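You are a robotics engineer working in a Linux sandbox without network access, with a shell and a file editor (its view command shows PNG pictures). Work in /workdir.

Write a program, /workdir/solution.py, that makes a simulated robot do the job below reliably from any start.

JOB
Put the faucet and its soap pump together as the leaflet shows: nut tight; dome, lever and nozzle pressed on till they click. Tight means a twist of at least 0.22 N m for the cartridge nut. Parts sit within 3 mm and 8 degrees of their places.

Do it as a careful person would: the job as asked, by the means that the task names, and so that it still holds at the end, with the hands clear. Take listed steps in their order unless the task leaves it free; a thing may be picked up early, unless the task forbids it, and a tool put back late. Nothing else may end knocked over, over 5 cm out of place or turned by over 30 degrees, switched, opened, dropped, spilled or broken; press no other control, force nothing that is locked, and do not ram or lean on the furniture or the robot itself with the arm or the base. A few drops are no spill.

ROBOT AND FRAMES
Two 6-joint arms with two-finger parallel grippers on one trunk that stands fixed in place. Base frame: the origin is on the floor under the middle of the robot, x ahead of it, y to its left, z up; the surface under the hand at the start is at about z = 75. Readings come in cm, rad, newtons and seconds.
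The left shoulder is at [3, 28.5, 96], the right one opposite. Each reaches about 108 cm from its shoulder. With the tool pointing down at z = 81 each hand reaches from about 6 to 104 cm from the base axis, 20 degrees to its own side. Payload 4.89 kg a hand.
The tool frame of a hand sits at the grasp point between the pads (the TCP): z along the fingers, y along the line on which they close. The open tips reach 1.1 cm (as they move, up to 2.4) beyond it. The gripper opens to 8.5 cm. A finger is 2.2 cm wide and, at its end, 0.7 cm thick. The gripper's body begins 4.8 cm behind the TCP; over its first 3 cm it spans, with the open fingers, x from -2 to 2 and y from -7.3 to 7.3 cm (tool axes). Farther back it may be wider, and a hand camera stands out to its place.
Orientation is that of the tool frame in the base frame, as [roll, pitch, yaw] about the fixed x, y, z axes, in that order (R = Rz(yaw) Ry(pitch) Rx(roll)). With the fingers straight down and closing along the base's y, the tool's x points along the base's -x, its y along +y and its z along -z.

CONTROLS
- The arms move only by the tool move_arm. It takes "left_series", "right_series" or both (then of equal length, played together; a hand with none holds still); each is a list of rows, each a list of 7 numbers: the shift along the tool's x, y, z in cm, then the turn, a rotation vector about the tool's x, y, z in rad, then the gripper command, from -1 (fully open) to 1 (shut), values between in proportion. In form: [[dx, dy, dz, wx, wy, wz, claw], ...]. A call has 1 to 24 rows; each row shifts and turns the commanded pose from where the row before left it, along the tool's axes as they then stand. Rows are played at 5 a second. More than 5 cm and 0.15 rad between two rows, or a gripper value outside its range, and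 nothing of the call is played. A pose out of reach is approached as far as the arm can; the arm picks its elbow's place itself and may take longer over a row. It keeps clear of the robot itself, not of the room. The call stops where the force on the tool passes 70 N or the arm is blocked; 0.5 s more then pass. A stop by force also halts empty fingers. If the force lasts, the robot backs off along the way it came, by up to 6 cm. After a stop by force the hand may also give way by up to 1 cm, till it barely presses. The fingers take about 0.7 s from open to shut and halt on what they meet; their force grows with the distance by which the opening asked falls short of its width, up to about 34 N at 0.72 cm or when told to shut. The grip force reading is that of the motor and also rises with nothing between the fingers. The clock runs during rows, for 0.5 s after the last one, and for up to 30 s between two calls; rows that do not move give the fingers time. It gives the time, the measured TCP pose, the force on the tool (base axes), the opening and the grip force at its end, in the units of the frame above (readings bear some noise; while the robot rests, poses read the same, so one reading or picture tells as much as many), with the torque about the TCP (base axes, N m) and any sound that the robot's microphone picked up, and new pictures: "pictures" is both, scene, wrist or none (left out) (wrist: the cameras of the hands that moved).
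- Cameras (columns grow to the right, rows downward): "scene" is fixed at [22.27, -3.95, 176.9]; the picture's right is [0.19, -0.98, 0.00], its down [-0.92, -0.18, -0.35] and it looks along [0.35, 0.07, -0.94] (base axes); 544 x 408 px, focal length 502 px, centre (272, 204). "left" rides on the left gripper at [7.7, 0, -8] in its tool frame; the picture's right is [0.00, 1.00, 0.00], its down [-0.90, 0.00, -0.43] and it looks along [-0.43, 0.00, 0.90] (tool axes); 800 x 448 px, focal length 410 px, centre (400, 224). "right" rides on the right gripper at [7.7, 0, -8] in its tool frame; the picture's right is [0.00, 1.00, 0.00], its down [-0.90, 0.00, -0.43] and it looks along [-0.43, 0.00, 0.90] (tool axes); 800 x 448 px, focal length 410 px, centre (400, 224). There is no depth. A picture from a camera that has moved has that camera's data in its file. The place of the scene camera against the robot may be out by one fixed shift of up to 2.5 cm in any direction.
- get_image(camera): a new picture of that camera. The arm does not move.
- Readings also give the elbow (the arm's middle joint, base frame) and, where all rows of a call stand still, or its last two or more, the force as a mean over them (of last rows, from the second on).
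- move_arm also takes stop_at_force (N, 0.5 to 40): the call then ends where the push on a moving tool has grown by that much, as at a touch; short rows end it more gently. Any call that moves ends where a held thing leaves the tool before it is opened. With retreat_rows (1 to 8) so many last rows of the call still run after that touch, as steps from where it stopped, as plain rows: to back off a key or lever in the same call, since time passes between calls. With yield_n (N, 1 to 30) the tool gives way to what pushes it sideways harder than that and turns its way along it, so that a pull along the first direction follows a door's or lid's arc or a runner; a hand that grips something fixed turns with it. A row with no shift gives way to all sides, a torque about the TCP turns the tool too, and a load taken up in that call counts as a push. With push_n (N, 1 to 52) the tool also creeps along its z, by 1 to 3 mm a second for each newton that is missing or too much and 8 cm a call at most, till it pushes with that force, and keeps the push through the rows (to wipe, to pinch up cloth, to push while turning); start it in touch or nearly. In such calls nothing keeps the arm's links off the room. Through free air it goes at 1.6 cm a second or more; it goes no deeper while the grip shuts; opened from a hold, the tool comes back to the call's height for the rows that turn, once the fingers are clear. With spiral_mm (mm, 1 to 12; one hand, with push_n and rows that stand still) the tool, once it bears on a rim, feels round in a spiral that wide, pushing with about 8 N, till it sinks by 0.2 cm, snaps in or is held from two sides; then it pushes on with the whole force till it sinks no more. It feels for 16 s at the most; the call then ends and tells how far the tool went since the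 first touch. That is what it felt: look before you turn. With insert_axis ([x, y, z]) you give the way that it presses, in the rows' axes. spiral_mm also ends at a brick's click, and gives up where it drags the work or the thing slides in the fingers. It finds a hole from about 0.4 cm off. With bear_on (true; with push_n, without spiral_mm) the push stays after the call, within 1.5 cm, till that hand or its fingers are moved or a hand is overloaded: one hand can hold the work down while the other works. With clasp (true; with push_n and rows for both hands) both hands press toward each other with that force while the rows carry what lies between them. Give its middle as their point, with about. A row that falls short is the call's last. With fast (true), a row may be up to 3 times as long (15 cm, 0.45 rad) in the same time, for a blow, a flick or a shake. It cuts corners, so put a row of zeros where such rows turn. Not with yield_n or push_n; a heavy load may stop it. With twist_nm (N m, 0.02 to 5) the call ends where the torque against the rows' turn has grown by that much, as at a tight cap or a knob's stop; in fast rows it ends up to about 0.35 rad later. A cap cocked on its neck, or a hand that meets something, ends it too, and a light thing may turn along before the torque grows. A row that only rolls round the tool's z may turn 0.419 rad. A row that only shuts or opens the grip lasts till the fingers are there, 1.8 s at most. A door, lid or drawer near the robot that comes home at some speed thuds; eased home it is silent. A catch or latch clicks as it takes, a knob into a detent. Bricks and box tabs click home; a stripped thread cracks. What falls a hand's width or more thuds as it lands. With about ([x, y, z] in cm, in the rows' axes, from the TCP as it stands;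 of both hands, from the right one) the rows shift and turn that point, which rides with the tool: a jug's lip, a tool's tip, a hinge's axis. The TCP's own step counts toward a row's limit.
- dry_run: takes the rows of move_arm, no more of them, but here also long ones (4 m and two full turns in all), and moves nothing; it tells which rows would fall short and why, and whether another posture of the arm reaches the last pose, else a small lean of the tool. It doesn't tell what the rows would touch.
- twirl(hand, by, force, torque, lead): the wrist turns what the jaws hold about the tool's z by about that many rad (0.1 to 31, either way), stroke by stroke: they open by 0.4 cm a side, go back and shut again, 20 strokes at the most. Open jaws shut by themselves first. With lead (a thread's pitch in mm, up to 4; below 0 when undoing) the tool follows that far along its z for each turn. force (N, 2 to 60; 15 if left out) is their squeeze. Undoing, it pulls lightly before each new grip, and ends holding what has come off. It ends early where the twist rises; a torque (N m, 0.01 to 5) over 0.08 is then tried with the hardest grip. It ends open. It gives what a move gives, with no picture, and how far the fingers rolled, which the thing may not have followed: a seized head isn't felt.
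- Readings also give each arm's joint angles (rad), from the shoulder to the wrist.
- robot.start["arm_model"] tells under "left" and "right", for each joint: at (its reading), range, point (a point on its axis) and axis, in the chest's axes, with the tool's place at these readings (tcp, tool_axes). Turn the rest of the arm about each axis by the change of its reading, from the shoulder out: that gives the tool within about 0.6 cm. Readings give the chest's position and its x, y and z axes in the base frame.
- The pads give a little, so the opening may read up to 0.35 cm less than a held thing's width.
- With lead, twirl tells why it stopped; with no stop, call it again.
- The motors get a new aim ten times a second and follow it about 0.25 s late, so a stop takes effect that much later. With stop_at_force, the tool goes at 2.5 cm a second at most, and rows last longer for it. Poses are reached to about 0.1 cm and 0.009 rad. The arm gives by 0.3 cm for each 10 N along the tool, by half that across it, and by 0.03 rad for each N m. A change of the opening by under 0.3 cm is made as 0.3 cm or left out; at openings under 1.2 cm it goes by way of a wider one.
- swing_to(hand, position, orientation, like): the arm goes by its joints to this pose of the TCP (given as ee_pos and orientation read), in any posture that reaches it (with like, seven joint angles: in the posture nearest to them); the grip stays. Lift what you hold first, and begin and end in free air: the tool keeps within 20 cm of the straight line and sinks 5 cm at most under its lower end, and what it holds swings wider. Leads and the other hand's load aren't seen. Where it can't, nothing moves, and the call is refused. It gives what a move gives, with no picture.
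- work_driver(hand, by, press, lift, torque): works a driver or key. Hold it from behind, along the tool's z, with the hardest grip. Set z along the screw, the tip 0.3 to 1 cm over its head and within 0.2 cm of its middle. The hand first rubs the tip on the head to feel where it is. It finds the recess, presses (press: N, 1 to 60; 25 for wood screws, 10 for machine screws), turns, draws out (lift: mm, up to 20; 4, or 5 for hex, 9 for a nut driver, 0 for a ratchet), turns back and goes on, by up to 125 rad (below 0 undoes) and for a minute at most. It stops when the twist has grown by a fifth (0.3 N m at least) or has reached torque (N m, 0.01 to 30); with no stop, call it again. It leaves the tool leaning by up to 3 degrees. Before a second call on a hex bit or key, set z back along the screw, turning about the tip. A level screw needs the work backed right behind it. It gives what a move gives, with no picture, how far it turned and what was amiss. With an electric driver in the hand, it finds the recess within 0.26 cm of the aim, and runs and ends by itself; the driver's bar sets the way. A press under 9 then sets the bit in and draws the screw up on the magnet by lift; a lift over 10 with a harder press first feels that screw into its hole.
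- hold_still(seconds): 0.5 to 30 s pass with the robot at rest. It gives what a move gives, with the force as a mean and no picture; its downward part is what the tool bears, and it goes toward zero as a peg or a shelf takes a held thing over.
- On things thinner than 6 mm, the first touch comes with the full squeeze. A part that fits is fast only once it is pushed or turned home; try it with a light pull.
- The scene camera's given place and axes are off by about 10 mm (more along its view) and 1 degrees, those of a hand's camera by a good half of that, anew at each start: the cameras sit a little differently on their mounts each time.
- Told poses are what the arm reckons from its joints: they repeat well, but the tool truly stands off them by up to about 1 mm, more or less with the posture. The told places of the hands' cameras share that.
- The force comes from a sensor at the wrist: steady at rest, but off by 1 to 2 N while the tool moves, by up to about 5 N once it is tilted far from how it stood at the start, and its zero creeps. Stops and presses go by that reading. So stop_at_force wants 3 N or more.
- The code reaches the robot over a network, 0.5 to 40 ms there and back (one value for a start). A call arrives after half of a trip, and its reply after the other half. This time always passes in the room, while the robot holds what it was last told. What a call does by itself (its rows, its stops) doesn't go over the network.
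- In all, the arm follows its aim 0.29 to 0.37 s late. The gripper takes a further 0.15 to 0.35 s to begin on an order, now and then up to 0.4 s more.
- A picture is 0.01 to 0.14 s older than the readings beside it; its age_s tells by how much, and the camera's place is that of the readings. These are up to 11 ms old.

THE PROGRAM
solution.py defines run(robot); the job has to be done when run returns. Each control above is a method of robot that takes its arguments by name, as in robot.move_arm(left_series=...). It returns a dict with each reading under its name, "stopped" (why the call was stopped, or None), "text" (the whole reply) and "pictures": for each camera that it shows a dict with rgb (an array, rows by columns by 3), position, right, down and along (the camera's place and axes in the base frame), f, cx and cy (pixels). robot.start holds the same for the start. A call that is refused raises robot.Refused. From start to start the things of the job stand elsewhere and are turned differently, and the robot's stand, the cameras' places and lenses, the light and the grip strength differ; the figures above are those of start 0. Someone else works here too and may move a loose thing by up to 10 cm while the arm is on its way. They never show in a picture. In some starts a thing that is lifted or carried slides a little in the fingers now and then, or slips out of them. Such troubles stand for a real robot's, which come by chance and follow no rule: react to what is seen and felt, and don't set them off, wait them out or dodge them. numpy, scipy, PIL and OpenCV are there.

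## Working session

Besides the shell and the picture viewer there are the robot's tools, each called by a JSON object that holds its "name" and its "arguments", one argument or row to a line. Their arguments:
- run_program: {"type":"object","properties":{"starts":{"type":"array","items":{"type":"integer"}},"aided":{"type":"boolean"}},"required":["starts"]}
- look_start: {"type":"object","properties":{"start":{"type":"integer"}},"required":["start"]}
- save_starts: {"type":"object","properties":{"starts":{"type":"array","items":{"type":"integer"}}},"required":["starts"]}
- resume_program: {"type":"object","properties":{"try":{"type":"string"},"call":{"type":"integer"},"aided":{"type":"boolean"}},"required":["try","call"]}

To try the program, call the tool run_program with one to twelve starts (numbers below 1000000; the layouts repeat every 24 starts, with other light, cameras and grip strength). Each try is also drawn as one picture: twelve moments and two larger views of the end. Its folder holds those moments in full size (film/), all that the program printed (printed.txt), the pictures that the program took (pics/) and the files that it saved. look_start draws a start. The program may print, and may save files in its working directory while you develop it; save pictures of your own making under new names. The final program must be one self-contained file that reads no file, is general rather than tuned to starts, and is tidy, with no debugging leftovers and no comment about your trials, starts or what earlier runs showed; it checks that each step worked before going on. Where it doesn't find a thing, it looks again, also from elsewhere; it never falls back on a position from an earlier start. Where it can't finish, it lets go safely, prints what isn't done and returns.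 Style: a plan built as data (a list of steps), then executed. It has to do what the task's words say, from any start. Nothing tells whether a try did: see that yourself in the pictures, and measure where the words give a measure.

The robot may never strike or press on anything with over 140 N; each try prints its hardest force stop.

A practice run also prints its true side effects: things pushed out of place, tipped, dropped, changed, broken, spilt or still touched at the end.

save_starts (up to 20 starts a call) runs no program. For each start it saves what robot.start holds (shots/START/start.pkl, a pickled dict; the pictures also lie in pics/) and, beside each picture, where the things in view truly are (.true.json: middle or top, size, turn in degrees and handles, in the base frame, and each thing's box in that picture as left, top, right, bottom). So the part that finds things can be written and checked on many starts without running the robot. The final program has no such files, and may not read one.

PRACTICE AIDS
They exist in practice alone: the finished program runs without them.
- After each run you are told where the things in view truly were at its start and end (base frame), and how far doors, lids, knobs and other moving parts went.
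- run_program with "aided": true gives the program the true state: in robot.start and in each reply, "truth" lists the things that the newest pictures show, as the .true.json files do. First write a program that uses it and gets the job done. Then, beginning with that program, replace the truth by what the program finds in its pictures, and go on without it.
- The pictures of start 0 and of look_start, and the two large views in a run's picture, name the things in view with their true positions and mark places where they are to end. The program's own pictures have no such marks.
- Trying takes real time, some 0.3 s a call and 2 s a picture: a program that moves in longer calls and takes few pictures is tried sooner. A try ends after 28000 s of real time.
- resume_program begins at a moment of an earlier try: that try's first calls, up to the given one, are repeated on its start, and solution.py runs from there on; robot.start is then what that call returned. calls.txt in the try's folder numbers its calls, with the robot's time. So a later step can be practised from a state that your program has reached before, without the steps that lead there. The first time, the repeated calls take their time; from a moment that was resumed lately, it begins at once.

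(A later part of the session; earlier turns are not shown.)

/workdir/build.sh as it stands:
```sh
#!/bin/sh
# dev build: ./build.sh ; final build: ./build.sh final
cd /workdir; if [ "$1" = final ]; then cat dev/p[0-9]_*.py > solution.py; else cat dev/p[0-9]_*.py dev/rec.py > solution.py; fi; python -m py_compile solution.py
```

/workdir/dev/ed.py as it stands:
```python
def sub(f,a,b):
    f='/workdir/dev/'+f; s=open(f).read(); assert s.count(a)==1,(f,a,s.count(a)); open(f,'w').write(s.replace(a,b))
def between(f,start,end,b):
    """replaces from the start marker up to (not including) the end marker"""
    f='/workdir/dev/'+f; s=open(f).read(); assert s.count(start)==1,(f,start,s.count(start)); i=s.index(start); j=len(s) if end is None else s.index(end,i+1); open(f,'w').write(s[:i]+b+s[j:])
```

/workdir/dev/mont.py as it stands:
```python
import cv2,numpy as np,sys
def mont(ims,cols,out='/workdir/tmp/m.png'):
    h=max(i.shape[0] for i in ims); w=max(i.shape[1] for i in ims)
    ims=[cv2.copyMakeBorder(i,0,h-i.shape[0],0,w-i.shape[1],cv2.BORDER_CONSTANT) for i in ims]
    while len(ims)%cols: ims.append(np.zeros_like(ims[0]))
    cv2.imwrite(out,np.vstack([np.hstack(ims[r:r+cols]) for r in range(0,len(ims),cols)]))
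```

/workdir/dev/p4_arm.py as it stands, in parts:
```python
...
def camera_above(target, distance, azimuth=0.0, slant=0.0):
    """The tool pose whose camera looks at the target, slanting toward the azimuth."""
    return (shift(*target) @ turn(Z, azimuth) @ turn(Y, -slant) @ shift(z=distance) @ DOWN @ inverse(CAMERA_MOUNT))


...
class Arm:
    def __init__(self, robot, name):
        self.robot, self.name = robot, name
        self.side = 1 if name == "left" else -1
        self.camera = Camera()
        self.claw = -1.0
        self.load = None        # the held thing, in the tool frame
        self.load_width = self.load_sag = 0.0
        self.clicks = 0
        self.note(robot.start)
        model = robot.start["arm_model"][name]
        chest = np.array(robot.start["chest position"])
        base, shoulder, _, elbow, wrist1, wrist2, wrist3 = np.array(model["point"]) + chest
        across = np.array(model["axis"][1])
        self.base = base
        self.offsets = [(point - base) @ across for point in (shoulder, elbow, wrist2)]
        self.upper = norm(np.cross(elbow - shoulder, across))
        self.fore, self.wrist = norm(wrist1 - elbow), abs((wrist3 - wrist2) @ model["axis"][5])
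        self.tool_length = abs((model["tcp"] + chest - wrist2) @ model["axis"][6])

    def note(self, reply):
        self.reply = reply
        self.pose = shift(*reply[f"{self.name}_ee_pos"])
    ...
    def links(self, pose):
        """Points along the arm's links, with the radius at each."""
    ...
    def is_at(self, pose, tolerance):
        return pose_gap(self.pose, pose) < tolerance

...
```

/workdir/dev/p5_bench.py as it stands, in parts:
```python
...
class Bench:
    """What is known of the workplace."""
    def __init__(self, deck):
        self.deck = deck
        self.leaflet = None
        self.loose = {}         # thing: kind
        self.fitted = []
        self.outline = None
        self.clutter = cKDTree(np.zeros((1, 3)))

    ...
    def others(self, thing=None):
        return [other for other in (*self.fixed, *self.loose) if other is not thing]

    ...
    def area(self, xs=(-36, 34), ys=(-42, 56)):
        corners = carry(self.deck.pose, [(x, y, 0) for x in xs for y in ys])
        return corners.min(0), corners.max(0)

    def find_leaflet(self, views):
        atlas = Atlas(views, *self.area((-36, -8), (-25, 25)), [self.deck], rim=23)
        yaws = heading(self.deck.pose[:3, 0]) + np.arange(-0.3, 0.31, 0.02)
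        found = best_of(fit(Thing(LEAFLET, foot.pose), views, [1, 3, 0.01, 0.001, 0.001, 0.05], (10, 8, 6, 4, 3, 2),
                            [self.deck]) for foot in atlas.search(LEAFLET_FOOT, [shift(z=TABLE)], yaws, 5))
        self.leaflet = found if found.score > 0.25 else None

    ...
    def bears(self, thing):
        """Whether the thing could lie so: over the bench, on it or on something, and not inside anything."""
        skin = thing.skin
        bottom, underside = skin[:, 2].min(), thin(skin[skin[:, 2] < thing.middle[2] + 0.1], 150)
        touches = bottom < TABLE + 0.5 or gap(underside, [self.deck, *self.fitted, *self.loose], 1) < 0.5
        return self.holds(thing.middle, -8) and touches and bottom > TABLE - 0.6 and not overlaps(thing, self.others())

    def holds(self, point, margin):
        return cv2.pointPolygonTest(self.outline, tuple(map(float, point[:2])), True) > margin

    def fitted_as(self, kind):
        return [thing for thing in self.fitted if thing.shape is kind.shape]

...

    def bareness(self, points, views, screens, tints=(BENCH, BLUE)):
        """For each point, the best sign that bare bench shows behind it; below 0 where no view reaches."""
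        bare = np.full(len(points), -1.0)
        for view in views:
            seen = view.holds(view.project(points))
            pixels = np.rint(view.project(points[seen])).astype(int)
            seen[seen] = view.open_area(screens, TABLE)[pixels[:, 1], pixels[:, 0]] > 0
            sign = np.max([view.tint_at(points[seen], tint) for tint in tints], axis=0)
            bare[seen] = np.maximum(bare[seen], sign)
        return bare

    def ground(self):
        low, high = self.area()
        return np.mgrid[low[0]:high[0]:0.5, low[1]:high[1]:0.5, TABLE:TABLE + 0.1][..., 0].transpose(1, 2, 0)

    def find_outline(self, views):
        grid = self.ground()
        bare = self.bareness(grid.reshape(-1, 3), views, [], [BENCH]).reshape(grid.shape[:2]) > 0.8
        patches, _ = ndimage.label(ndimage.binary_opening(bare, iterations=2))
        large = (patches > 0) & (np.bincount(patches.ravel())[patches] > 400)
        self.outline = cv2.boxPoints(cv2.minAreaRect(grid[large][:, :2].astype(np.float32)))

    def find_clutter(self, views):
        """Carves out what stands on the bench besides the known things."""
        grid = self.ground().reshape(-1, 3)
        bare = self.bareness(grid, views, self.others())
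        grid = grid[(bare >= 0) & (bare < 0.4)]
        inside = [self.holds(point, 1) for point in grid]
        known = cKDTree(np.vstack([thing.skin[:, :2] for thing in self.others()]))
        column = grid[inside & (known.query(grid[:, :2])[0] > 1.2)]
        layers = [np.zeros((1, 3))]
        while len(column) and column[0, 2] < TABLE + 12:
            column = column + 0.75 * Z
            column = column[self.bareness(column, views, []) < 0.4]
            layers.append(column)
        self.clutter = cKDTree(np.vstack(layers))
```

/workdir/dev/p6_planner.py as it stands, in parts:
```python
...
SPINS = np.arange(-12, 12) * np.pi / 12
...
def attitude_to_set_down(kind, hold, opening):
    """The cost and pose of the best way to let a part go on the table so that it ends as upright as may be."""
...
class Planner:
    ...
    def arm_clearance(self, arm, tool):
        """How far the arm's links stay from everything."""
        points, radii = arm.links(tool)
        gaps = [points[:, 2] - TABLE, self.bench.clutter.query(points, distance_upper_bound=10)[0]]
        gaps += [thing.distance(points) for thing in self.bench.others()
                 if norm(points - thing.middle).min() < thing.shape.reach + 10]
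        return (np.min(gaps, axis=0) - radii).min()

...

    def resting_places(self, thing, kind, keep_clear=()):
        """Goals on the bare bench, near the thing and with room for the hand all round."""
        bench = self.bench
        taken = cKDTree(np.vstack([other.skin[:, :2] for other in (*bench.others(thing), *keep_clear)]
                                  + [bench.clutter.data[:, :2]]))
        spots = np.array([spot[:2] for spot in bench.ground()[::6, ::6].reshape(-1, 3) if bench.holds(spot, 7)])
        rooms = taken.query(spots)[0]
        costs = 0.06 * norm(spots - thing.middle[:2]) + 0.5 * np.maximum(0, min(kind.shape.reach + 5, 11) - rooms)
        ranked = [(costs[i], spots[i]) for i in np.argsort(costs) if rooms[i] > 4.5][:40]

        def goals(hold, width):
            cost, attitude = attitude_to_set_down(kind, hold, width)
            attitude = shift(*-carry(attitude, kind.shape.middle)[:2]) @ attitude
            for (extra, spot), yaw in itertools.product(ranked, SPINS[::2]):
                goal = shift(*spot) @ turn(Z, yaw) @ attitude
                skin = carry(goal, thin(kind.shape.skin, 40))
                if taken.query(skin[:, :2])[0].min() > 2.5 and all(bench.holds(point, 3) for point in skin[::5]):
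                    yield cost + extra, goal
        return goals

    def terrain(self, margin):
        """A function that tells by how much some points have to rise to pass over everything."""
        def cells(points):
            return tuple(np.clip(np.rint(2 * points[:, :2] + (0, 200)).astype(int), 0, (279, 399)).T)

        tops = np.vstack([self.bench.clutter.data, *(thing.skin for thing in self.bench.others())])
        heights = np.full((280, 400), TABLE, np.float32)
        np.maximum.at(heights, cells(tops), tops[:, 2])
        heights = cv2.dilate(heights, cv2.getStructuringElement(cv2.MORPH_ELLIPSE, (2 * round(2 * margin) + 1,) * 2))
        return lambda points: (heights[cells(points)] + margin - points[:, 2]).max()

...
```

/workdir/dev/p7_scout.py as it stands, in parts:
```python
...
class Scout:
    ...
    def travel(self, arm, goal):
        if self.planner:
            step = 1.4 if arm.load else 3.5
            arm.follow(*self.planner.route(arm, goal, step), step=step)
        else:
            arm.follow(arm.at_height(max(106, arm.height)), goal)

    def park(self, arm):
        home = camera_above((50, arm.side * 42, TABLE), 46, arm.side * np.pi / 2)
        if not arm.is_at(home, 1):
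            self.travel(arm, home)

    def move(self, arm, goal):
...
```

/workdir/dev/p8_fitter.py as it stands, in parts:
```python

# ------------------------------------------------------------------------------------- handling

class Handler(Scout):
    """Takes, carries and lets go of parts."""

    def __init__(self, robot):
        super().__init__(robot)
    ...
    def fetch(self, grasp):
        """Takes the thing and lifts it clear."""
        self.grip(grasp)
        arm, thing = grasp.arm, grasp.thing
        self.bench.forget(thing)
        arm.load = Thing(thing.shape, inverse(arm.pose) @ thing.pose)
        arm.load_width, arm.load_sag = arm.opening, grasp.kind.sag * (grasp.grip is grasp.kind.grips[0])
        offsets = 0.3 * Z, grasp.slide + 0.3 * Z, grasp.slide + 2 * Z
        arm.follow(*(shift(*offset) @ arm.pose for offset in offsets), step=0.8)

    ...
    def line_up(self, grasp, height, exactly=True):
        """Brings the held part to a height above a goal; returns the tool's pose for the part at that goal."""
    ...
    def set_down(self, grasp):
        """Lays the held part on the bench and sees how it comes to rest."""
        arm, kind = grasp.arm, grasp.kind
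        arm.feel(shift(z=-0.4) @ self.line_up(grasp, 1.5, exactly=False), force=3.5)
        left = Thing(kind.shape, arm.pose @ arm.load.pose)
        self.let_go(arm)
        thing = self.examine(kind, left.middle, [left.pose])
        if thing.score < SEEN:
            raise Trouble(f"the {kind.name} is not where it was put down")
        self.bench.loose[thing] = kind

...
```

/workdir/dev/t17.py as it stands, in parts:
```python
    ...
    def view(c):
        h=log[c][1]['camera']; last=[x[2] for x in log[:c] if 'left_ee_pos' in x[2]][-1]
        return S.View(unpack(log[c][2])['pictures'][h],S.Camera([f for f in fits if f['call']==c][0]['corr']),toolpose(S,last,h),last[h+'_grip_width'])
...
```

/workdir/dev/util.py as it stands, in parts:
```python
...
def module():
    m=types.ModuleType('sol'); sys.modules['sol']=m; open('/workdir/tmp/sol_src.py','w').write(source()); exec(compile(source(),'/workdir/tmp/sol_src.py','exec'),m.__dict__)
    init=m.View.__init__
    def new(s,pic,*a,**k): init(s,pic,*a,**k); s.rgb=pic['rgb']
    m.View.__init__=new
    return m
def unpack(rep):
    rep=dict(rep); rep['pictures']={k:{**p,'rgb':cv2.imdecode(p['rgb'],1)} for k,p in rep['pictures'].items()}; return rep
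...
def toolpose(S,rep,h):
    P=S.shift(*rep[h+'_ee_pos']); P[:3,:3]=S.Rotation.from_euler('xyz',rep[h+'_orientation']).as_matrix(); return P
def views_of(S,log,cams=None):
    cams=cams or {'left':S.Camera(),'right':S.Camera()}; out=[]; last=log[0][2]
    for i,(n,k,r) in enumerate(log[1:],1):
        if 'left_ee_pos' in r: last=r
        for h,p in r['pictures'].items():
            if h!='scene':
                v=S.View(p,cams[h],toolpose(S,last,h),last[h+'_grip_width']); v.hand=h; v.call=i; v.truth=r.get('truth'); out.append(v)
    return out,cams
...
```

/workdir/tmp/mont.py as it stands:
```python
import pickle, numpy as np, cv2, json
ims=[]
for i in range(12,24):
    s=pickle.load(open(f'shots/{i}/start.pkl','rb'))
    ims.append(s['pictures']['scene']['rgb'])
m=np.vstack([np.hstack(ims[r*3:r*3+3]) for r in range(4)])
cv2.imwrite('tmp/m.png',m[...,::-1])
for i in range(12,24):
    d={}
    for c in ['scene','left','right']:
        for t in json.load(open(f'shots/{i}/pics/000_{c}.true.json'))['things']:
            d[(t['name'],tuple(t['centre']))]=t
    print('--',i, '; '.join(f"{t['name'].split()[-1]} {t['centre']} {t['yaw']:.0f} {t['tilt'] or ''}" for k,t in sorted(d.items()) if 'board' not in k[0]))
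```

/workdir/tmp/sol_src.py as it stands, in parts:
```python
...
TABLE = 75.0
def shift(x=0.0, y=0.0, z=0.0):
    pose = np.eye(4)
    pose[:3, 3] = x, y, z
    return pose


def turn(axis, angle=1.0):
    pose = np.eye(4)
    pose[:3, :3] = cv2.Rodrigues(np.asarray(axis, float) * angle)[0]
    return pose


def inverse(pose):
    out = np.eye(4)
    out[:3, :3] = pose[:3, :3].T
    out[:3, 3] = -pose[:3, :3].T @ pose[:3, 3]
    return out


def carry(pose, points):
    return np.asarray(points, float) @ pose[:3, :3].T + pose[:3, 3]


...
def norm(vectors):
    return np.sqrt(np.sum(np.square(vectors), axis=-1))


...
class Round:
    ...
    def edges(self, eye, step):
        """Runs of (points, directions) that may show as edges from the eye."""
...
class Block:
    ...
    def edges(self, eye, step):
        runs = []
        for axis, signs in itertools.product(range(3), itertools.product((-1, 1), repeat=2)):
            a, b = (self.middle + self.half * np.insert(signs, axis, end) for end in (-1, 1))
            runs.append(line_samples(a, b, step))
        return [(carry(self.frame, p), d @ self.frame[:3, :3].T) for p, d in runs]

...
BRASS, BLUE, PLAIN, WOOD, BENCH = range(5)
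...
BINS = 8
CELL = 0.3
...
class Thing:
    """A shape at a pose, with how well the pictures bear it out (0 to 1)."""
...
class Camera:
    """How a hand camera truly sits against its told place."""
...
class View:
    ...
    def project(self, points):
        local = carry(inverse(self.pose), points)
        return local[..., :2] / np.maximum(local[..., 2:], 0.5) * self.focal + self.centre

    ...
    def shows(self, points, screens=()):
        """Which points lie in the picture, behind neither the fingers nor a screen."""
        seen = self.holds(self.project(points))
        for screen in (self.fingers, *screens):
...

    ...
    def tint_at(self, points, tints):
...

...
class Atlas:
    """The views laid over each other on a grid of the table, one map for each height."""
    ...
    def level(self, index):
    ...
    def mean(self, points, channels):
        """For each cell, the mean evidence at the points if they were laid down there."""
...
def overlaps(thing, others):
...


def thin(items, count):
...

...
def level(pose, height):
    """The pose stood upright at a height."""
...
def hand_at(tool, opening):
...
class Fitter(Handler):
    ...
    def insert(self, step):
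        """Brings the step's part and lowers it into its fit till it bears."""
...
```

View /workdir/tmp/m.png

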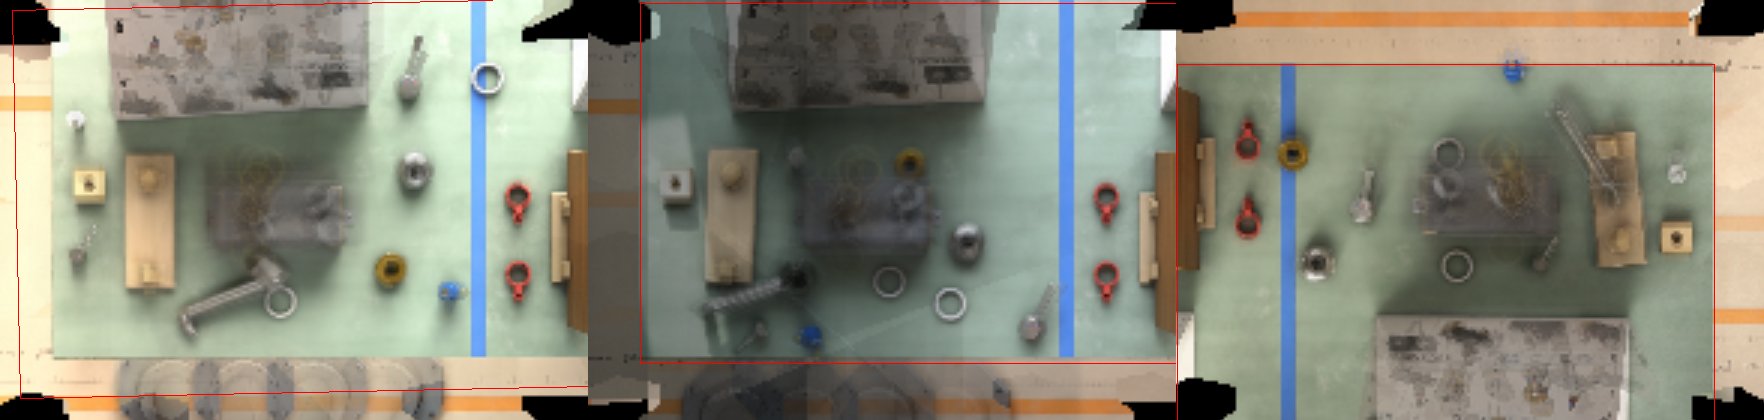

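```bash
cd /workdir && cat > dev/t27.py <<'E'
"""caches the survey views + deck pose of logged runs; prints the outline each run would have found"""
from util import *
import re,os
S=module()
def load(d):
    log=pickle.load(open(d+'/log.pkl','rb')); fits=pickle.load(open(d+'/fits.pkl','rb'))
    n=int([l for l in open(d+'/dev.txt') if 'STEP lower' in l][0][1:].split(']')[0])
    deck=[f for f in fits if f['shape']=='DECK' and f['score']>.6][0]['pose']
    cams={'left':S.Camera(),'right':S.Camera()}
    for f in fits: cams[log[f['call']][1]['camera']].correction=f['corr'] if log[f['call']][0]=='get_image' else cams['left'].correction
    vs,_=views_of(S,[(a,b,unpack(c)) for a,b,c in log[:n+1]],cams)
    return vs,S.level(deck,82)
def runs():
    seen={}
    for d in sorted(glob.glob('/workdir/runs/01[56]*')+glob.glob('/workdir/runs/02[1-48]*')+glob.glob('/workdir/runs/029*')+glob.glob('/workdir/runs/03*')):
        if os.path.exists(d+'/fits.pkl'): seen[int(d.split('start')[1])]=d
    return dict(sorted(seen.items()))
if __name__=='__main__':
  for st,d in runs().items():
    vs,deck=load(d); out=[]
    B=S.carry(deck,[(x,y,-7) for x in np.arange(-15,22,1.) for y in np.arange(-32,30,1.)]); F=S.carry(deck,[(x,y,-7) for x in np.arange(-30,33,1.) for y in np.arange(-42,50,1.) if x>25.5 or y<-35.5])
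    for h in ('left','right'):
        row=[]
        for P in (B,F):
            c=[]
            for v in vs:
                if v.hand==h:
                    p=P[v.shows(P)]; px=np.rint(v.project(p)).astype(int); c.append(np.c_[np.log(cv2.blur(v.rgb,(3,3))[px[:,1],px[:,0]]+8.),v.tint_at(p,S.BENCH)])
            c=np.vstack(c); r,g,b,t=c.T
            row+=[np.median(g-(r+b)/2),np.median(g-r),np.mean(t>.8)]
        out.append(' '.join(f'{x:5.2f}' for x in row))
    if st%1==0 and (max(float(o.split()[5]) for o in out)>0.004 or min(float(o.split()[1]) for o in out)<0.06): print(st,' | '.join(out))
E
python dev/t27.py
```

```text
12  0.10  0.04  0.64  0.02 -0.11  0.00 |  0.10  0.03  0.67  0.02 -0.13  0.00
25  0.10  0.04  0.65  0.02 -0.15  0.00 |  0.12  0.09  0.68  0.03 -0.10  0.00
26  0.12  0.10  0.67  0.03 -0.10  0.00 |  0.11  0.03  0.62  0.02 -0.16  0.00
27  0.12  0.10  0.69  0.03 -0.10  0.05 |  0.12  0.11  0.69  0.03 -0.09  0.01
29  0.11  0.11  0.61  0.03 -0.08  0.00 |  0.10  0.09  0.63  0.02 -0.09  0.01
30  0.10  0.05  0.65  0.02 -0.11  0.00 |  0.12  0.11  0.68  0.03 -0.06  0.00
31  0.12  0.10  0.65  0.03 -0.05  0.00 |  0.10  0.05  0.65  0.02 -0.13  0.00
39  0.12  0.11  0.68  0.04 -0.06  0.00 |  0.11  0.07  0.66  0.03 -0.11  0.01
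43  0.10  0.05  0.64  0.01 -0.11  0.00 |  0.10  0.08  0.66  0.01 -0.10  0.00
44  0.11  0.06  0.63  0.03 -0.11  0.00 |  0.10  0.03  0.66  0.02 -0.14  0.01
46  0.13  0.13  0.68  0.04 -0.06  0.00 |  0.10  0.01  0.63  0.01 -0.18  0.00
51  0.08 -0.01  0.60 -0.00 -0.17  0.00 |  0.10  0.06  0.66  0.01 -0.12  0.00
52  0.10  0.04  0.64  0.01 -0.12  0.07 |  0.12  0.10  0.66  0.03 -0.09  0.00
53  0.10  0.08  0.65  0.02 -0.07  0.00 |  0.11  0.05  0.67  0.02 -0.14  0.01
55  0.10  0.03  0.63  0.04 -0.05  0.03 |  0.11  0.05  0.66  0.03 -0.09  0.01
57  0.12  0.05  0.68  0.03 -0.15  0.00 |  0.10  0.07  0.66  0.01 -0.13  0.00
58  0.12  0.06  0.64  0.04 -0.11  0.00 |  0.13  0.05  0.67  0.05 -0.11  0.05
95  0.10  0.00  0.62  0.02 -0.19  0.00 |  0.12  0.07  0.66  0.04 -0.12  0.00
```

```bash
cd /workdir && python - <<'E'
import sys; sys.path.insert(0,'dev')
from ed import *
between('p5_bench.py',"    def find_outline(self, views):","    def find_clutter(",'''    def find_outline(self, views):
        """The rectangle round what most views show as bare bench."""
        atlas = Atlas(views, *self.area(), self.fixed, rim=0)
        bare = atlas.level(0)[BINS + BENCH] > 0.75 * 255
        patches, _ = ndimage.label(ndimage.binary_opening(bare, iterations=5))
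        large = (patches > 0) & (np.bincount(patches.ravel())[patches] > 1100)
        points = atlas.origin + CELL * (np.argwhere(large) - atlas.rim)
        self.outline = cv2.boxPoints(cv2.minAreaRect(points.astype(np.float32)))

''')
sub('p5_bench.py',"def bareness(self, points, views, screens, tints=(BENCH, BLUE)):","def bareness(self, points, views, screens):")
sub('p5_bench.py',"""            sign = np.max([view.tint_at(points[seen], tint) for tint in tints], axis=0)
""","""            sign = np.maximum(view.tint_at(points[seen], BENCH), view.tint_at(points[seen], BLUE))
""")
E
cat > dev/t28.py <<'E'
from t27 import *
out=[]
for st,d in runs().items():
    vs,deck=load(d); b=S.Bench(S.Thing(S.DECK,deck)); b.find_leaflet(vs); b.find_outline(vs)
    o=S.carry(S.inverse(deck),np.c_[b.outline,np.zeros(4)])[:,:2]
    out.append(f"{st}: {np.sort(o[:,0]).round().astype(int).tolist()} {np.sort(o[:,1]).round().astype(int).tolist()}".replace(', ',','))
import collections
c=collections.defaultdict(list)
for o in out: c[o.split(': ')[1]].append(o.split(':')[0])
for k,v in c.items(): print(k,' '.join(v))
E
python dev/t28.py
```

```text
[-37,-36,23,24] [-34,-34,56,56] 0
[-36,-36,23,23] [-33,-33,56,56] 2 26 27 38 44 56 57
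[-37,-37,23,23] [-33,-33,56,56] 4 22 37 58 108
[-37,-36,23,24] [-33,-33,56,57] 7 28 95
[-37,-36,23,23] [-33,-33,57,57] 9 33
[-32,-32,23,23] [-33,-33,56,56] 12
[-37,-36,23,24] [-34,-33,56,57] 17
[-37,-36,23,23] [-33,-33,56,56] 25 29 30 35 47
[-36,-36,24,24] [-33,-33,56,56] 31
[-37,-36,23,24] [-33,-33,56,56] 32 39 46
[-37,-37,23,23] [-33,-33,56,57] 34
[-17,-17,23,23] [-33,-33,54,54] 40
[-37,-37,24,24] [-33,-33,56,56] 41
[-27,-27,23,23] [-33,-33,56,56] 42 49
[-34,-33,23,23] [-33,-33,56,56] 43
[-37,-37,23,24] [-34,-33,55,55] 45
[-36,-36,23,23] [-34,-34,56,56] 48
[-36,-36,23,23] [-33,-33,57,57] 50
[-34,-34,23,23] [-32,-32,56,56] 51
[-37,-36,23,24] [-34,-33,56,56] 52
[-36,-36,23,23] [-33,-33,55,55] 53
[-37,-37,24,24] [-33,-33,56,57] 54
[-33,-33,23,24] [-33,-33,56,57] 55
[-29,-29,23,23] [-33,-33,55,55] 59
```

```bash
cd /workdir && cat > dev/t29.py <<'E'
from t27 import *
ims=[]; R=runs()
for st in map(int,sys.argv[1:]):
    vs,deck=load(R[st]); b=S.Bench(S.Thing(S.DECK,deck)); b.find_leaflet(vs)
    a=S.Atlas(vs,*b.area(),b.fixed,rim=0); m=a.level(0)[S.BINS+S.BENCH].astype(np.uint8)[::-1,::-1][:234,:326]
    ims.append(cv2.cvtColor(np.ascontiguousarray(m),cv2.COLOR_GRAY2BGR))
mont(ims,4)
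E
python dev/t29.py 40 42 59 52 58 27 51 29
```

```text
(no output)
```

View /workdir/tmp/m.png

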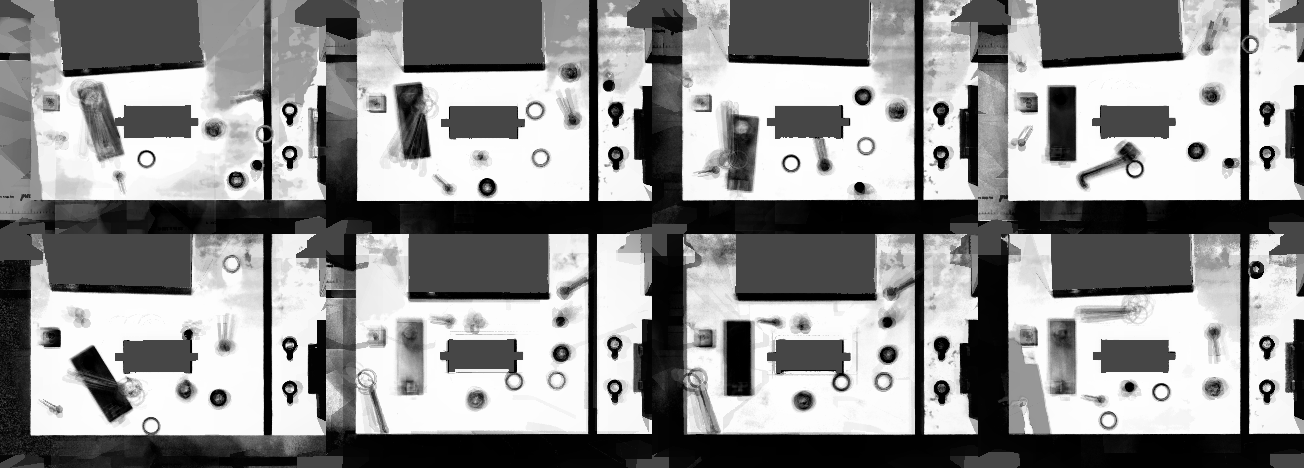

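```bash
cd /workdir && python - <<'E'
import sys; sys.path.insert(0,'dev')
from ed import *
between('p5_bench.py',"    def find_outline(self, views):","    def find_clutter(",'''    def find_outline(self, views):
        """The rectangle round the fixed things and what most views show as bare bench."""
        atlas = Atlas(views, *self.area(), self.fixed, rim=0)
        bare = atlas.level(0)[BINS + BENCH] > 0.75 * 255
        patches, _ = ndimage.label(ndimage.binary_opening(bare, iterations=5))
        cells = np.argwhere((patches > 0) & (np.bincount(patches.ravel())[patches] > 1100))
        points = np.c_[atlas.origin + CELL * (cells - atlas.rim), np.full(len(cells), TABLE)]
        points = carry(inverse(self.deck.pose), np.vstack([points, *(thing.skin for thing in self.fixed)]))
        self.outline = points[:, :2].min(0), points[:, :2].max(0)

''')
between('p5_bench.py',"    def holds(self, point, margin):","    def fitted_as(",'''    def inset(self, points):
        """How far the points lie inside the bench's edges."""
        local, (low, high) = carry(inverse(self.deck.pose), points)[..., :2], self.outline
        return np.minimum(local - low, high - local).min(-1)

''')
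sub('p5_bench.py',"""        return self.holds(thing.middle, -8) and touches and bottom > TABLE - 0.6 and not overlaps(thing, self.others())
""","""        return (self.inset(thing.middle) > -3 and touches and bottom > TABLE - 0.6
                and not overlaps(thing, self.others()))
""")
sub('p5_bench.py',"""        inside = [self.holds(point, 1) for point in grid]
""","")
sub('p5_bench.py',"column = grid[inside & (known","column = grid[(self.inset(grid) > 1) & (known")
sub('p5_bench.py',"""        self.outline = None
""","""        self.outline = None     # the bench's corners in the deck's frame
""")
between('p6_planner.py',"    def resting_places(self","    def terrain(",'''    def resting_places(self, thing, kind, keep_clear=()):
        """Goals on the bare bench, near the thing, away from the edges and with room for the hand all round."""
        bench = self.bench
        taken = cKDTree(np.vstack([other.skin[:, :2] for other in (*bench.others(thing), *keep_clear)]
                                  + [bench.clutter.data[:, :2]]))
        spots = bench.ground()[::6, ::6].reshape(-1, 3)
        rooms, insets = taken.query(spots[:, :2])[0], bench.inset(spots)
        costs = (0.06 * norm(spots - thing.middle) + 0.5 * np.maximum(0, min(kind.shape.reach + 5, 11) - rooms)
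                 + 0.25 * np.maximum(0, 13 - insets))
        ranked = [(costs[i], spots[i, :2]) for i in np.argsort(costs) if rooms[i] > 4.5 and insets[i] > 7][:40]

        def goals(hold, width):
            cost, attitude = attitude_to_set_down(kind, hold, width)
            attitude = shift(*-carry(attitude, kind.shape.middle)[:2]) @ attitude
            for (extra, spot), yaw in itertools.product(ranked, SPINS[::2]):
                goal = shift(*spot) @ turn(Z, yaw) @ attitude
                skin = carry(goal, thin(kind.shape.skin, 40))
                if taken.query(skin[:, :2])[0].min() > 2.5 and bench.inset(skin).min() > 4:
                    yield cost + extra, goal
        return goals

''')
E
grep -n "holds(" dev/p[5-8]*.py | grep -v "view.holds\|def holds\|in holds"
sed -i 's/^    o=S.carry.*/    o=np.array(b.outline)/' dev/t28.py; python dev/t28.py
```

```text
[-39,24] [-34,56] 0
[-39,23] [-33,56] 2 7 12 22 26 29 30 34 38 43 44 55 56 57 58 108
[-38,23] [-33,56] 4 28 35 47
[-38,23] [-33,57] 9
[-39,24] [-33,56] 17 31 32 41 54
[-37,23] [-33,56] 25 37 49
[-36,23] [-33,56] 27
[-39,23] [-33,57] 33 50
[-38,24] [-33,56] 39 52 95
[-36,23] [-33,54] 40
[-35,23] [-33,56] 42
[-40,24] [-34,55] 45
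[-40,24] [-33,56] 46
[-39,23] [-34,56] 48
[-36,23] [-32,56] 51
[-39,23] [-33,55] 53
[-38,23] [-33,55] 59
```

```bash
cd /workdir && python - <<'E'
import sys; sys.path.insert(0,'dev')
from ed import *
sub('p4_arm.py',"""        self.camera = Camera()
""","""        self.home = camera_above((50, self.side * 42, TABLE), 46, self.side * np.pi / 2)
        self.camera = Camera()
""")
sub('p7_scout.py',"""        home = camera_above((50, arm.side * 42, TABLE), 46, arm.side * np.pi / 2)
        if not arm.is_at(home, 1):
            self.travel(arm, home)
""","""        if not arm.is_at(arm.home, 1):
            self.travel(arm, arm.home)
""")
E
cat > dev/t30.py <<'E'
from t27 import *
from scipy.spatial.distance import cdist
res=[]
for d in sorted(glob.glob('/workdir/runs/02[1-48]*')):
    log=pickle.load(open(d+'/log.pkl','rb'))
    class R: start=log[0][2]
    A={h:S.Arm(R,h) for h in ('left','right')}
    for i,(n,k,r) in enumerate(log):
        if n!='move_arm': continue
        h='left' if 'left_series' in k else 'right'; o=A['left' if h=='right' else 'right']
        P=toolpose(S,r,h); p,rad=A[h].links(P); hand=S.hand_at(P,4.); p=np.vstack([p,hand]); rad=np.r_[rad,np.zeros(len(hand))]
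        q,qr=o.links(o.home); hand=S.hand_at(o.home,8.5); q=np.vstack([q,hand]); qr=np.r_[qr,np.zeros(len(hand))]
        res.append(((cdist(p,q)-rad[:,None]-qr).min().round(1),d[-11:],i,h,P[:3,3].round().tolist(),'other arm' in r['text']))
res.sort(); seen=set()
for r in res:
    if (r[1],r[5]) not in seen and len(seen)<9: seen.add((r[1],r[5])); print(r)
print([r for r in res if r[5]][-1])
E
python dev/t30.py
```

```text
(np.float64(-0.1), '028_start52', 200, 'left', [25.0, -37.0, 94.0], True)
(np.float64(2.9), '028_start52', 198, 'left', [29.0, -39.0, 94.0], False)
(np.float64(12.8), '028_start51', 25, 'left', [55.0, -21.0, 108.0], False)
(np.float64(13.2), '021_start95', 239, 'left', [53.0, -17.0, 103.0], False)
(np.float64(13.2), '024_start47', 253, 'left', [53.0, -17.0, 103.0], False)
(np.float64(15.1), '021_start29', 80, 'left', [47.0, -13.0, 95.0], False)
(np.float64(16.8), '028_start56', 25, 'left', [59.0, -18.0, 107.0], False)
(np.float64(17.0), '021_start32', 25, 'left', [59.0, -18.0, 107.0], False)
(np.float64(17.3), '023_start28', 250, 'left', [56.0, -14.0, 103.0], False)
(np.float64(1.0), '028_start52', 265, 'left', [26.0, -33.0, 98.0], True)
```

```bash
cd /workdir && sed -i 's/; hand=S.hand_at(P,4.); p=np.vstack(\[p,hand\]); rad=np.r_\[rad,np.zeros(len(hand))\]//; s/; hand=S.hand_at(o.home,8.5); q=np.vstack(\[q,hand\]); qr=np.r_\[qr,np.zeros(len(hand))\]//' dev/t30.py && python dev/t30.py | sed -n '1,4p;$p'
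```

```text
(np.float64(-0.1), '028_start52', 200, 'left', [25.0, -37.0, 94.0], True)
(np.float64(2.9), '028_start52', 198, 'left', [29.0, -39.0, 94.0], False)
(np.float64(20.0), '023_start44', 327, 'right', [52.0, 12.0, 83.0], False)
(np.float64(20.1), '021_start29', 82, 'left', [42.0, -14.0, 94.0], False)
(np.float64(1.0), '028_start52', 265, 'left', [26.0, -33.0, 98.0], True)
```

```bash
cd /workdir && python - <<'E'
import sys; sys.path.insert(0,'dev')
from ed import *
sub('p6_planner.py','''        """How far the arm's links stay from everything."""
        points, radii = arm.links(tool)
        gaps = [points[:, 2] - TABLE, self.bench.clutter.query(points, distance_upper_bound=10)[0]]
''','''        """How far the arm's links stay from everything, the other arm included."""
        points, radii = arm.links(tool)
        parked, parked_radii = self.arms[arm is self.arms[0]].links_at_home
        gaps = [points[:, 2] - TABLE, self.bench.clutter.query(points, distance_upper_bound=10)[0],
                (norm(points[:, None] - parked) - parked_radii).min(1) - 3]
''')
sub('p4_arm.py','''        self.home = camera_above((50, self.side * 42, TABLE), 46, self.side * np.pi / 2)
''','')
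sub('p4_arm.py','''@ model["axis"][6])
''','''@ model["axis"][6])
        self.home = camera_above((50, self.side * 42, TABLE), 46, self.side * np.pi / 2)
        self.links_at_home = self.links(self.home)
''')
sub('p8_fitter.py',"grasp.slide + 0.3 * Z, grasp.slide + 2 * Z","grasp.slide + 0.3 * Z, grasp.slide + LIFT * Z")
sub('p8_fitter.py',"self.line_up(grasp, 1.5, exactly=False)","self.line_up(grasp, LIFT, exactly=False)")
sub('p8_fitter.py',"""handling

class Handler""","""handling

LIFT = 3.0              # high enough that a part which slips falls free of the fingers


class Handler""")
E
./build.sh; python dev/names.py; awk '/STEP lever/{f=1} /STEP soap/{f=0} f' runs/028_start57/dev.txt | cut -c1-190; awk '/STEP cartridge into/{f=1} /STEP cartridge nut/{f=0} f' runs/028_start57/dev.txt | tail -8 | cut -c1-190
```

```text
long lines []
[259] STEP lever pressed on 0
[259] CHOOSE lever left cost 3.9 at [72.01 21.31 74.98] open 1.4 grip 0 slant 1.0 goal [73. -3. 92.] 0.0 spin 45.0 slide [0. 0.] cpu 0.2
[262]   fit LEVER 0.72 moved [ 0.01 -0.05 -0.05] [ 0.1 -0.1  0.1] in deck [-1.39 24.75 -7.07]
[262]   fit LEVER 0.73 moved [-0. -0. -0.] [ 0.   0.  -0.1] in deck [-1.39 24.75 -7.07]
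[264] move_arm l 13 {'stop_at_force': 5.0} pos [72.13, 21.3, 79.24] F [0.5, -0.1, -0.6] w 5.17 0.0 
[265] move_arm l 5 {'stop_at_force': 5.0} pos [71.97, 21.27, 77.71] F [-0.1, 0.5, -0.5] w 5.17 0.0 
[266]   fit LEVER 0.84 moved [ 0.04 -0.01  0.08] [0.3 0.  0.4] in deck [-1.35 24.74 -6.98]
[267] move_arm l 1 {} pos [71.97, 21.26, 77.72] F [-1.2, 0.4, -0.1] w 3.81 36.0 
[271]   fit LEVER 0.72 moved [ 0.   -0.01  0.1 ] [-0.4  0.7  3.5] in deck [-0.01 -0.01 12.7 ]
[271]   fit LEVER 0.76 moved [-0.04 -0.04  0.06] [-0.9  1.4  3.9] in deck [-0.05 -0.05 12.66]
[271]   fit LEVER 0.65 moved [-0.08 -0.1   0.73] [-4.3  4.6  1.4] in deck [-0.1  -0.12 12.63]
[271]   fit LEVER 0.38 moved [-0.02 -0.05  0.24] [ 1.7 -1.7  1.1] in deck [-0.04 -0.07 11.45]
[271]   fit LEVER 0.23 moved [-0.22 -0.26 -0.12] [-2.3  1.9 -4.4] in deck [-0.24 -0.28 10.39]
[271]   fit LEVER 0.48 moved [ 0.1   0.07 -0.47] [-0.1 -0.2 -5.3] in deck [ 0.09  0.06 12.83]
[271]   fit LEVER 0.33 moved [ 0.09  0.14 -0.27] [ 2.9 -2.8 -0.4] in deck [-0.41 -0.36 12.34]
[271]   fit LEVER 0.61 moved [-0.01  0.04  0.37] [-4.3  5.2  1.3] in deck [-0.52 -0.47 12.28]
[271]   fit LEVER 0.48 moved [0.02 0.06 0.35] [ 0.4 -0.3  3.3] in deck [-0.49 -0.45 11.56]
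[271]   fit LEVER 0.37 moved [-0.17 -0.14  0.28] [-2.1  1.7 -2.1] in deck [-0.69 -0.65 10.79]
[271]   fit LEVER 0.28 moved [ 0.13  0.04 -0.03] [0.  0.3 1.3] in deck [-0.37 -0.47 13.28]
[271]   fit LEVER 0.63 moved [-0.4 -0.4  0.3] [-6.1  6.4 -1. ] in deck [ 0.08  0.08 12.9 ]
[271]   fit LEVER 0.41 moved [-0.19 -0.3   0.06] [-2.7  2.6 -3.4] in deck [ 0.29  0.18 11.96]
[271]   fit LEVER 0.26 moved [ 0.13 -0.08  0.06] [ 0.8 -0.9 -3.4] in deck [ 0.6   0.4  11.26]
[271]   fit LEVER 0.19 moved [0.06 0.11 0.12] [ 1.7 -1.5  2.8] in deck [ 0.53  0.59 10.62]
[271]   fit LEVER 0.61 moved [-0.31 -0.27 -0.34] [-0.6  0.6  3.6] in deck [ 0.18  0.22 12.96]
[271]   fit LEVER 0.24 moved [-0.33 -0.39  0.15] [-2.6  3.2 -0.3] in deck [-0.64 -0.7  13.51]
[271]   fit LEVER 0.35 moved [-0.44 -0.39  0.06] [-7.1  5.5  2. ] in deck [-0.69 -0.81 13.52]
[271]   fit LEVER 0.35 moved [-0.2  -0.52 -0.  ] [-11.6   2.    2.4] in deck [-0.7  -0.86 13.48]
[271]   fit LEVER 0.24 moved [-0.03 -0.15  0.01] [-1.3 -0.6  0.8] in deck [-0.57 -0.68 12.4 ]
[271]   fit LEVER 0.24 moved [-0.11 -0.14  0.19] [ 2.2 -1.6 -0.5] in deck [-0.48 -0.51 13.14]
[271]   fit LEVER 0.27 moved [-0.24 -0.2   0.05] [-2.2  1.9  0.8] in deck [-0.61 -0.65 13.15]
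[271]   fit LEVER 0.24 moved [-0.05 -0.28 -0.16] [-7.2  0.   3.1] in deck [-0.65 -0.82 13.  ]
[271]   fit LEVER 0.18 moved [-0.01 -0.15 -0.06] [-0.2 -1.8  1.2] in deck [-0.54 -0.68 12.24]
[271]   fit LEVER 0.25 moved [-0.21 -0.19  0.44] [-0.4  1.1 -0.7] in deck [-0.4  -0.38 13.32]
[271]   fit LEVER 0.31 moved [-0.27 -0.21  0.37] [-1.   0.8  0.7] in deck [-0.43 -0.46 13.29]
[271]   fit LEVER 0.5 moved [-0.1  -0.22  0.37] [ 2.8 -0.8 -0.7] in deck [-0.37 -0.43 13.24]
[271]   fit LEVER 0.23 moved [-0.04 -0.1   0.  ] [ 2.  -1.2 -0.6] in deck [-0.48 -0.54 12.16]
[271]   fit LEVER 0.29 moved [-0.05 -0.12  0.21] [ 1.2 -4.9  4. ] in deck [-0.33 -0.4  12.96]
[271]   fit LEVER 0.35 moved [-0.17 -0.11  0.15] [ 1.4 -2.7  0.3] in deck [-0.44 -0.42 12.96]
[271]   fit LEVER 0.55 moved [-0.08 -0.24  0.19] [ 1.  -2.2  2.6] in deck [-0.4  -0.5  13.03]
[271]   fit LEVER 0.21 moved [ 0.   -0.09  0.18] [-0.4 -1.4  2. ] in deck [-0.3  -0.39 12.2 ]
[271]   fit LEVER 0.3 moved [-0.01 -0.07  0.23] [ 0.1 -2.5  4. ] in deck [-0.23 -0.28 12.9 ]
[271]   fit LEVER 0.39 moved [-0.02 -0.02  0.29] [ 0.7 -1.5  0.6] in deck [-0.22 -0.2  12.93]
[271]   fit LEVER 0.52 moved [ 0.06 -0.03  0.27] [ 1.5 -3.7  6. ] in deck [-0.16 -0.27 12.91]
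[271]   fit LEVER 0.22 moved [-0.01 -0.06  0.09] [-0.4 -1.5  2.6] in deck [-0.27 -0.32 12.07]
[271]   fit LEVER 0.7 moved [0.08 0.07 0.21] [ 4.4 -4.  -1.4] in deck [-0.08 -0.09 12.79]
[271]   fit LEVER 0.44 moved [-0.01 -0.03  0.1 ] [ 1.1 -3.5  3.1] in deck [-0.19 -0.18 12.73]
[271]   fit LEVER 0.37 moved [-0.    0.04  0.13] [ 2.1 -1.8  2.1] in deck [-0.16 -0.15 12.74]
[271]   fit LEVER 0.22 moved [-0.07 -0.07  0.19] [-1.1  0.1  2.4] in deck [-0.23 -0.22 12.13]
[271]   fit LEVER 0.69 moved [ 0.   -0.01  0.13] [-0.1  0.   0.1] in deck [-0.09 -0.1  12.74]
[271]   fit LEVER 0.41 moved [ 0.01 -0.02  0.14] [-0.2 -0.4  0.9] in deck [-0.09 -0.09 12.74]
[271]   fit LEVER 0.42 moved [-0.    0.    0.15] [-1.6  0.2  1.6] in deck [-0.09 -0.11 12.76]
[271]   fit LEVER 0.69 moved [-0.06 -0.08  0.83] [-1.7  1.8 -1.7] in deck [-0.08 -0.1  12.74]
[271]   fit LEVER 0.76 moved [-0.04 -0.04  0.06] [-0.9  1.4  3.9] in deck [-0.05 -0.05 12.66]
[271]   fit LEVER 0.52 moved [-0.03 -0.07  0.08] [-0.6  1.4  1.3] in deck [-0.03 -0.06 12.68]
[271]   fit LEVER 0.48 moved [0.03 0.03 0.12] [-0.6  0.3  0.7] in deck [ 0.03 -0.01 12.72]
[271]   fit LEVER 0.65 moved [-0.08 -0.1   0.73] [-4.3  4.6  1.4] in deck [-0.1  -0.12 12.63]
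[271]   fit LEVER 0.48 moved [ 0.01 -0.03  0.11] [-5.6  4.4 -4.9] in deck [ 0.08  0.04 12.73]
[271]   fit LEVER 0.87 moved [-0.13 -0.13  0.03] [-5.3  7.2 -7.8] in deck [-0.03 -0.05 12.63]
[271]   fit LEVER 0.36 moved [0.04 0.05 0.12] [-2.6  0.7 -2.9] in deck [ 0.13  0.09 12.75]
[271]   fit LEVER 0.37 moved [-0.06 -0.05  0.24] [-1.9  1.8  0.2] in deck [-0.    0.01 12.16]
[271]   fit LEVER 0.36 moved [ 0.05 -0.02  0.1 ] [-3.8  2.1 -4.2] in deck [ 0.2   0.13 12.77]
[271]   fit LEVER 0.38 moved [ 0.03 -0.05  0.06] [-3.3  2.8 -4.4] in deck [ 0.19  0.14 12.72]
[271]   fit LEVER 0.36 moved [ 0.04 -0.    0.11] [-4.6  1.6 -2.9] in deck [ 0.19  0.12 12.77]
[271]   fit LEVER 0.29 moved [-0.06 -0.11  0.22] [-6.9  4.2 -5.6] in deck [ 0.06  0.02 12.13]
[271]   fit LEVER 0.34 moved [0.14 0.05 0.09] [-4.   1.5 -3.3] in deck [ 0.36  0.28 12.86]
[271]   fit LEVER 0.33 moved [0.17 0.02 0.06] [-2.3  0.7 -3.2] in deck [ 0.38  0.31 12.85]
[271]   fit LEVER 0.32 moved [0.1  0.08 0.11] [-5.8  2.1 -2.3] in deck [ 0.34  0.25 12.87]
[271]   fit LEVER 0.23 moved [-0.13 -0.12 -0.07] [-1.1 -0.  -1.6] in deck [ 0.16  0.17 11.89]
[271]   fit LEVER 0.28 moved [ 0.07 -0.01  0.1 ] [-3.9  2.2 -1.8] in deck [ 0.36  0.28 12.91]
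[271]   fit LEVER 0.3 moved [0.13 0.01 0.05] [-1.6  0.8 -1.3] in deck [ 0.41  0.37 12.91]
[271]   fit LEVER 0.29 moved [ 0.05 -0.04  0.13] [-6.4  2.  -2.3] in deck [ 0.33  0.21 12.9 ]
[271]   fit LEVER 0.26 moved [-0.07 -0.1  -0.09] [-1.4  0.5 -1. ] in deck [ 0.31  0.29 11.96]
[271]   fit LEVER 0.31 moved [-0.04 -0.06  0.06] [0.7 1.2 1.2] in deck [ 0.35  0.33 12.89]
[271]   fit LEVER 0.34 moved [-0.1  -0.09  0.07] [0.6 1.6 1.3] in deck [ 0.31  0.31 12.86]
[271]   fit LEVER 0.29 moved [-0.01 -0.07  0.11] [-0.4  0.6  0.3] in deck [ 0.35  0.29 12.92]
[271]   fit LEVER 0.23 moved [ 0.02 -0.02 -0.12] [ 0.2 -0.3 -0.1] in deck [ 0.48  0.44 12.1 ]
[271]   fit LEVER 0.35 moved [0.21 0.21 0.04] [1.4 2.4 2. ] in deck [ 0.57  0.58 13.26]
[271]   fit LEVER 0.4 moved [0.21 0.13 0.03] [1.5 1.7 1.5] in deck [ 0.54  0.58 13.21]
[271]   fit LEVER 0.34 moved [0.13 0.26 0.06] [2.  1.3 1.6] in deck [ 0.55  0.56 13.25]
[271]   fit LEVER 0.25 moved [-0.12 -0.06  0.01] [-0.7  1.3  0.3] in deck [ 0.37  0.43 12.2 ]
[271]   fit LEVER 0.47 moved [ 0.21  0.25 -0.06] [3.8 0.4 1.6] in deck [ 0.64  0.68 13.37]
[271]   fit LEVER 0.5 moved [ 0.21  0.17 -0.04] [ 3.6 -0.8  1.5] in deck [ 0.6   0.68 13.33]
[271]   fit LEVER 0.47 moved [ 0.14  0.31 -0.05] [3.8 1.2 1.6] in deck [ 0.64  0.67 13.37]
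[271]   fit LEVER 0.3 moved [-0.09 -0.03  0.09] [-2.4  3.   0.2] in deck [ 0.4   0.46 12.39]
[271]   fit LEVER 0.88 moved [-0.02  0.01  0.05] [-0.3  1.  -0.4] in deck [-0.05 -0.05 12.67]
[271]   fit LEVER 0.87 moved [-0.    0.01  0.01] [0.3 0.  1.9] in deck [-0.06 -0.04 12.67]
[271]   fit LEVER 0.87 moved [-0.    0.01  0.01] [0.3 0.  1.9] in deck [-0.06 -0.04 12.67]
[271]   fit LEVER 0.71 moved [0.02 0.04 0.03] [0.8 0.1 0.1] in deck [-0.05 -0.04 12.81]
[271]   fit DECK 0.86 moved [ 0.13  0.01 -0.  ] [ 0.  0. -0.] in deck [ 0.13  0.01 -0.  ]
[273]   fit LEVER 0.87 moved [-0.06 -0.01  0.02] [ 0.2  0.3 -0.1] in deck [-0.06  0.01 12.62]
[273]   fit DECK 0.84 moved [0.08 0.01 0.02] [ 0.   0.  -0.1] in deck [0.08 0.01 0.02]
[275] move_arm l 3 {'stop_at_force': 5.0} pos [73.46, -3.44, 96.45] F [0.6, -0.4, -1.7] w 3.77 35.7 
[276] move_arm l 6 {'stop_at_force': 5.0} pos [73.47, -3.49, 94.85] F [-0.2, 0.1, 0.0] w 3.77 35.8 stopped in row 6 (left hand): touch
[277] move_arm l 12 {'push_n': 22, 'insert_axis': [-0.020998456534033816, -0.010590119950068944, 0.9997234188427474]} pos [73.48, -3.49, 94.21] F [-2.1, 1.9, 18.7] w 3.77 35.6 heard: snap
[278] move_arm l 1 {} pos [73.48, -3.49, 94.22] F [0.1, 0.6, -0.3] w 4.69 0.0 
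[281]   fit LEVER 0.82 moved [ 0.09 -0.02 -0.04] [0.4 0.5 3.8] in deck [ 0.09 -0.02  9.99]
[281]   fit LEVER 0.68 moved [ 0.17  0.01 -0.51] [ 0.3 -0.5  1.7] in deck [ 0.17  0.01 10.12]
[148]   fit CARTRIDGE 0.69 moved [ 0.03  0.01 -0.06] [ 0.2 -0.7  0. ] in deck [0.11 0.11 9.37]
[148]   fit CARTRIDGE 0.61 moved [0.05 0.03 0.12] [0.1 0.6 0.5] in deck [-0.11  0.08  8.99]
[148]   fit DECK 0.83 moved [0.12 0.02 0.04] [ 0.1  0.  -0. ] in deck [0.12 0.02 0.04]
[150] move_arm l 3 {'stop_at_force': 5.0} pos [73.56, -3.48, 96.94] F [-0.1, 0.3, -0.6] w 2.18 35.8 
[151] move_arm l 10 {'stop_at_force': 5.0} pos [73.53, -3.48, 93.35] F [-0.7, -0.1, 0.1] w 2.18 36.1 stopped in row 10 (left hand): touch
[152] move_arm l 1 {} pos [73.53, -3.48, 93.35] F [-0.6, 0.0, -0.7] w 3.03 0.0 
[154]   fit CARTRIDGE 0.82 moved [ 0.07 -0.02  0.17] [-0.1  1.2  0.3] in deck [ 0.07 -0.02  5.07]
[154]   fit CARTRIDGE 0.78 moved [ 0.24  0.   -0.21] [-0.1 -0.2  0.7] in deck [0.24 0.   5.29]
```

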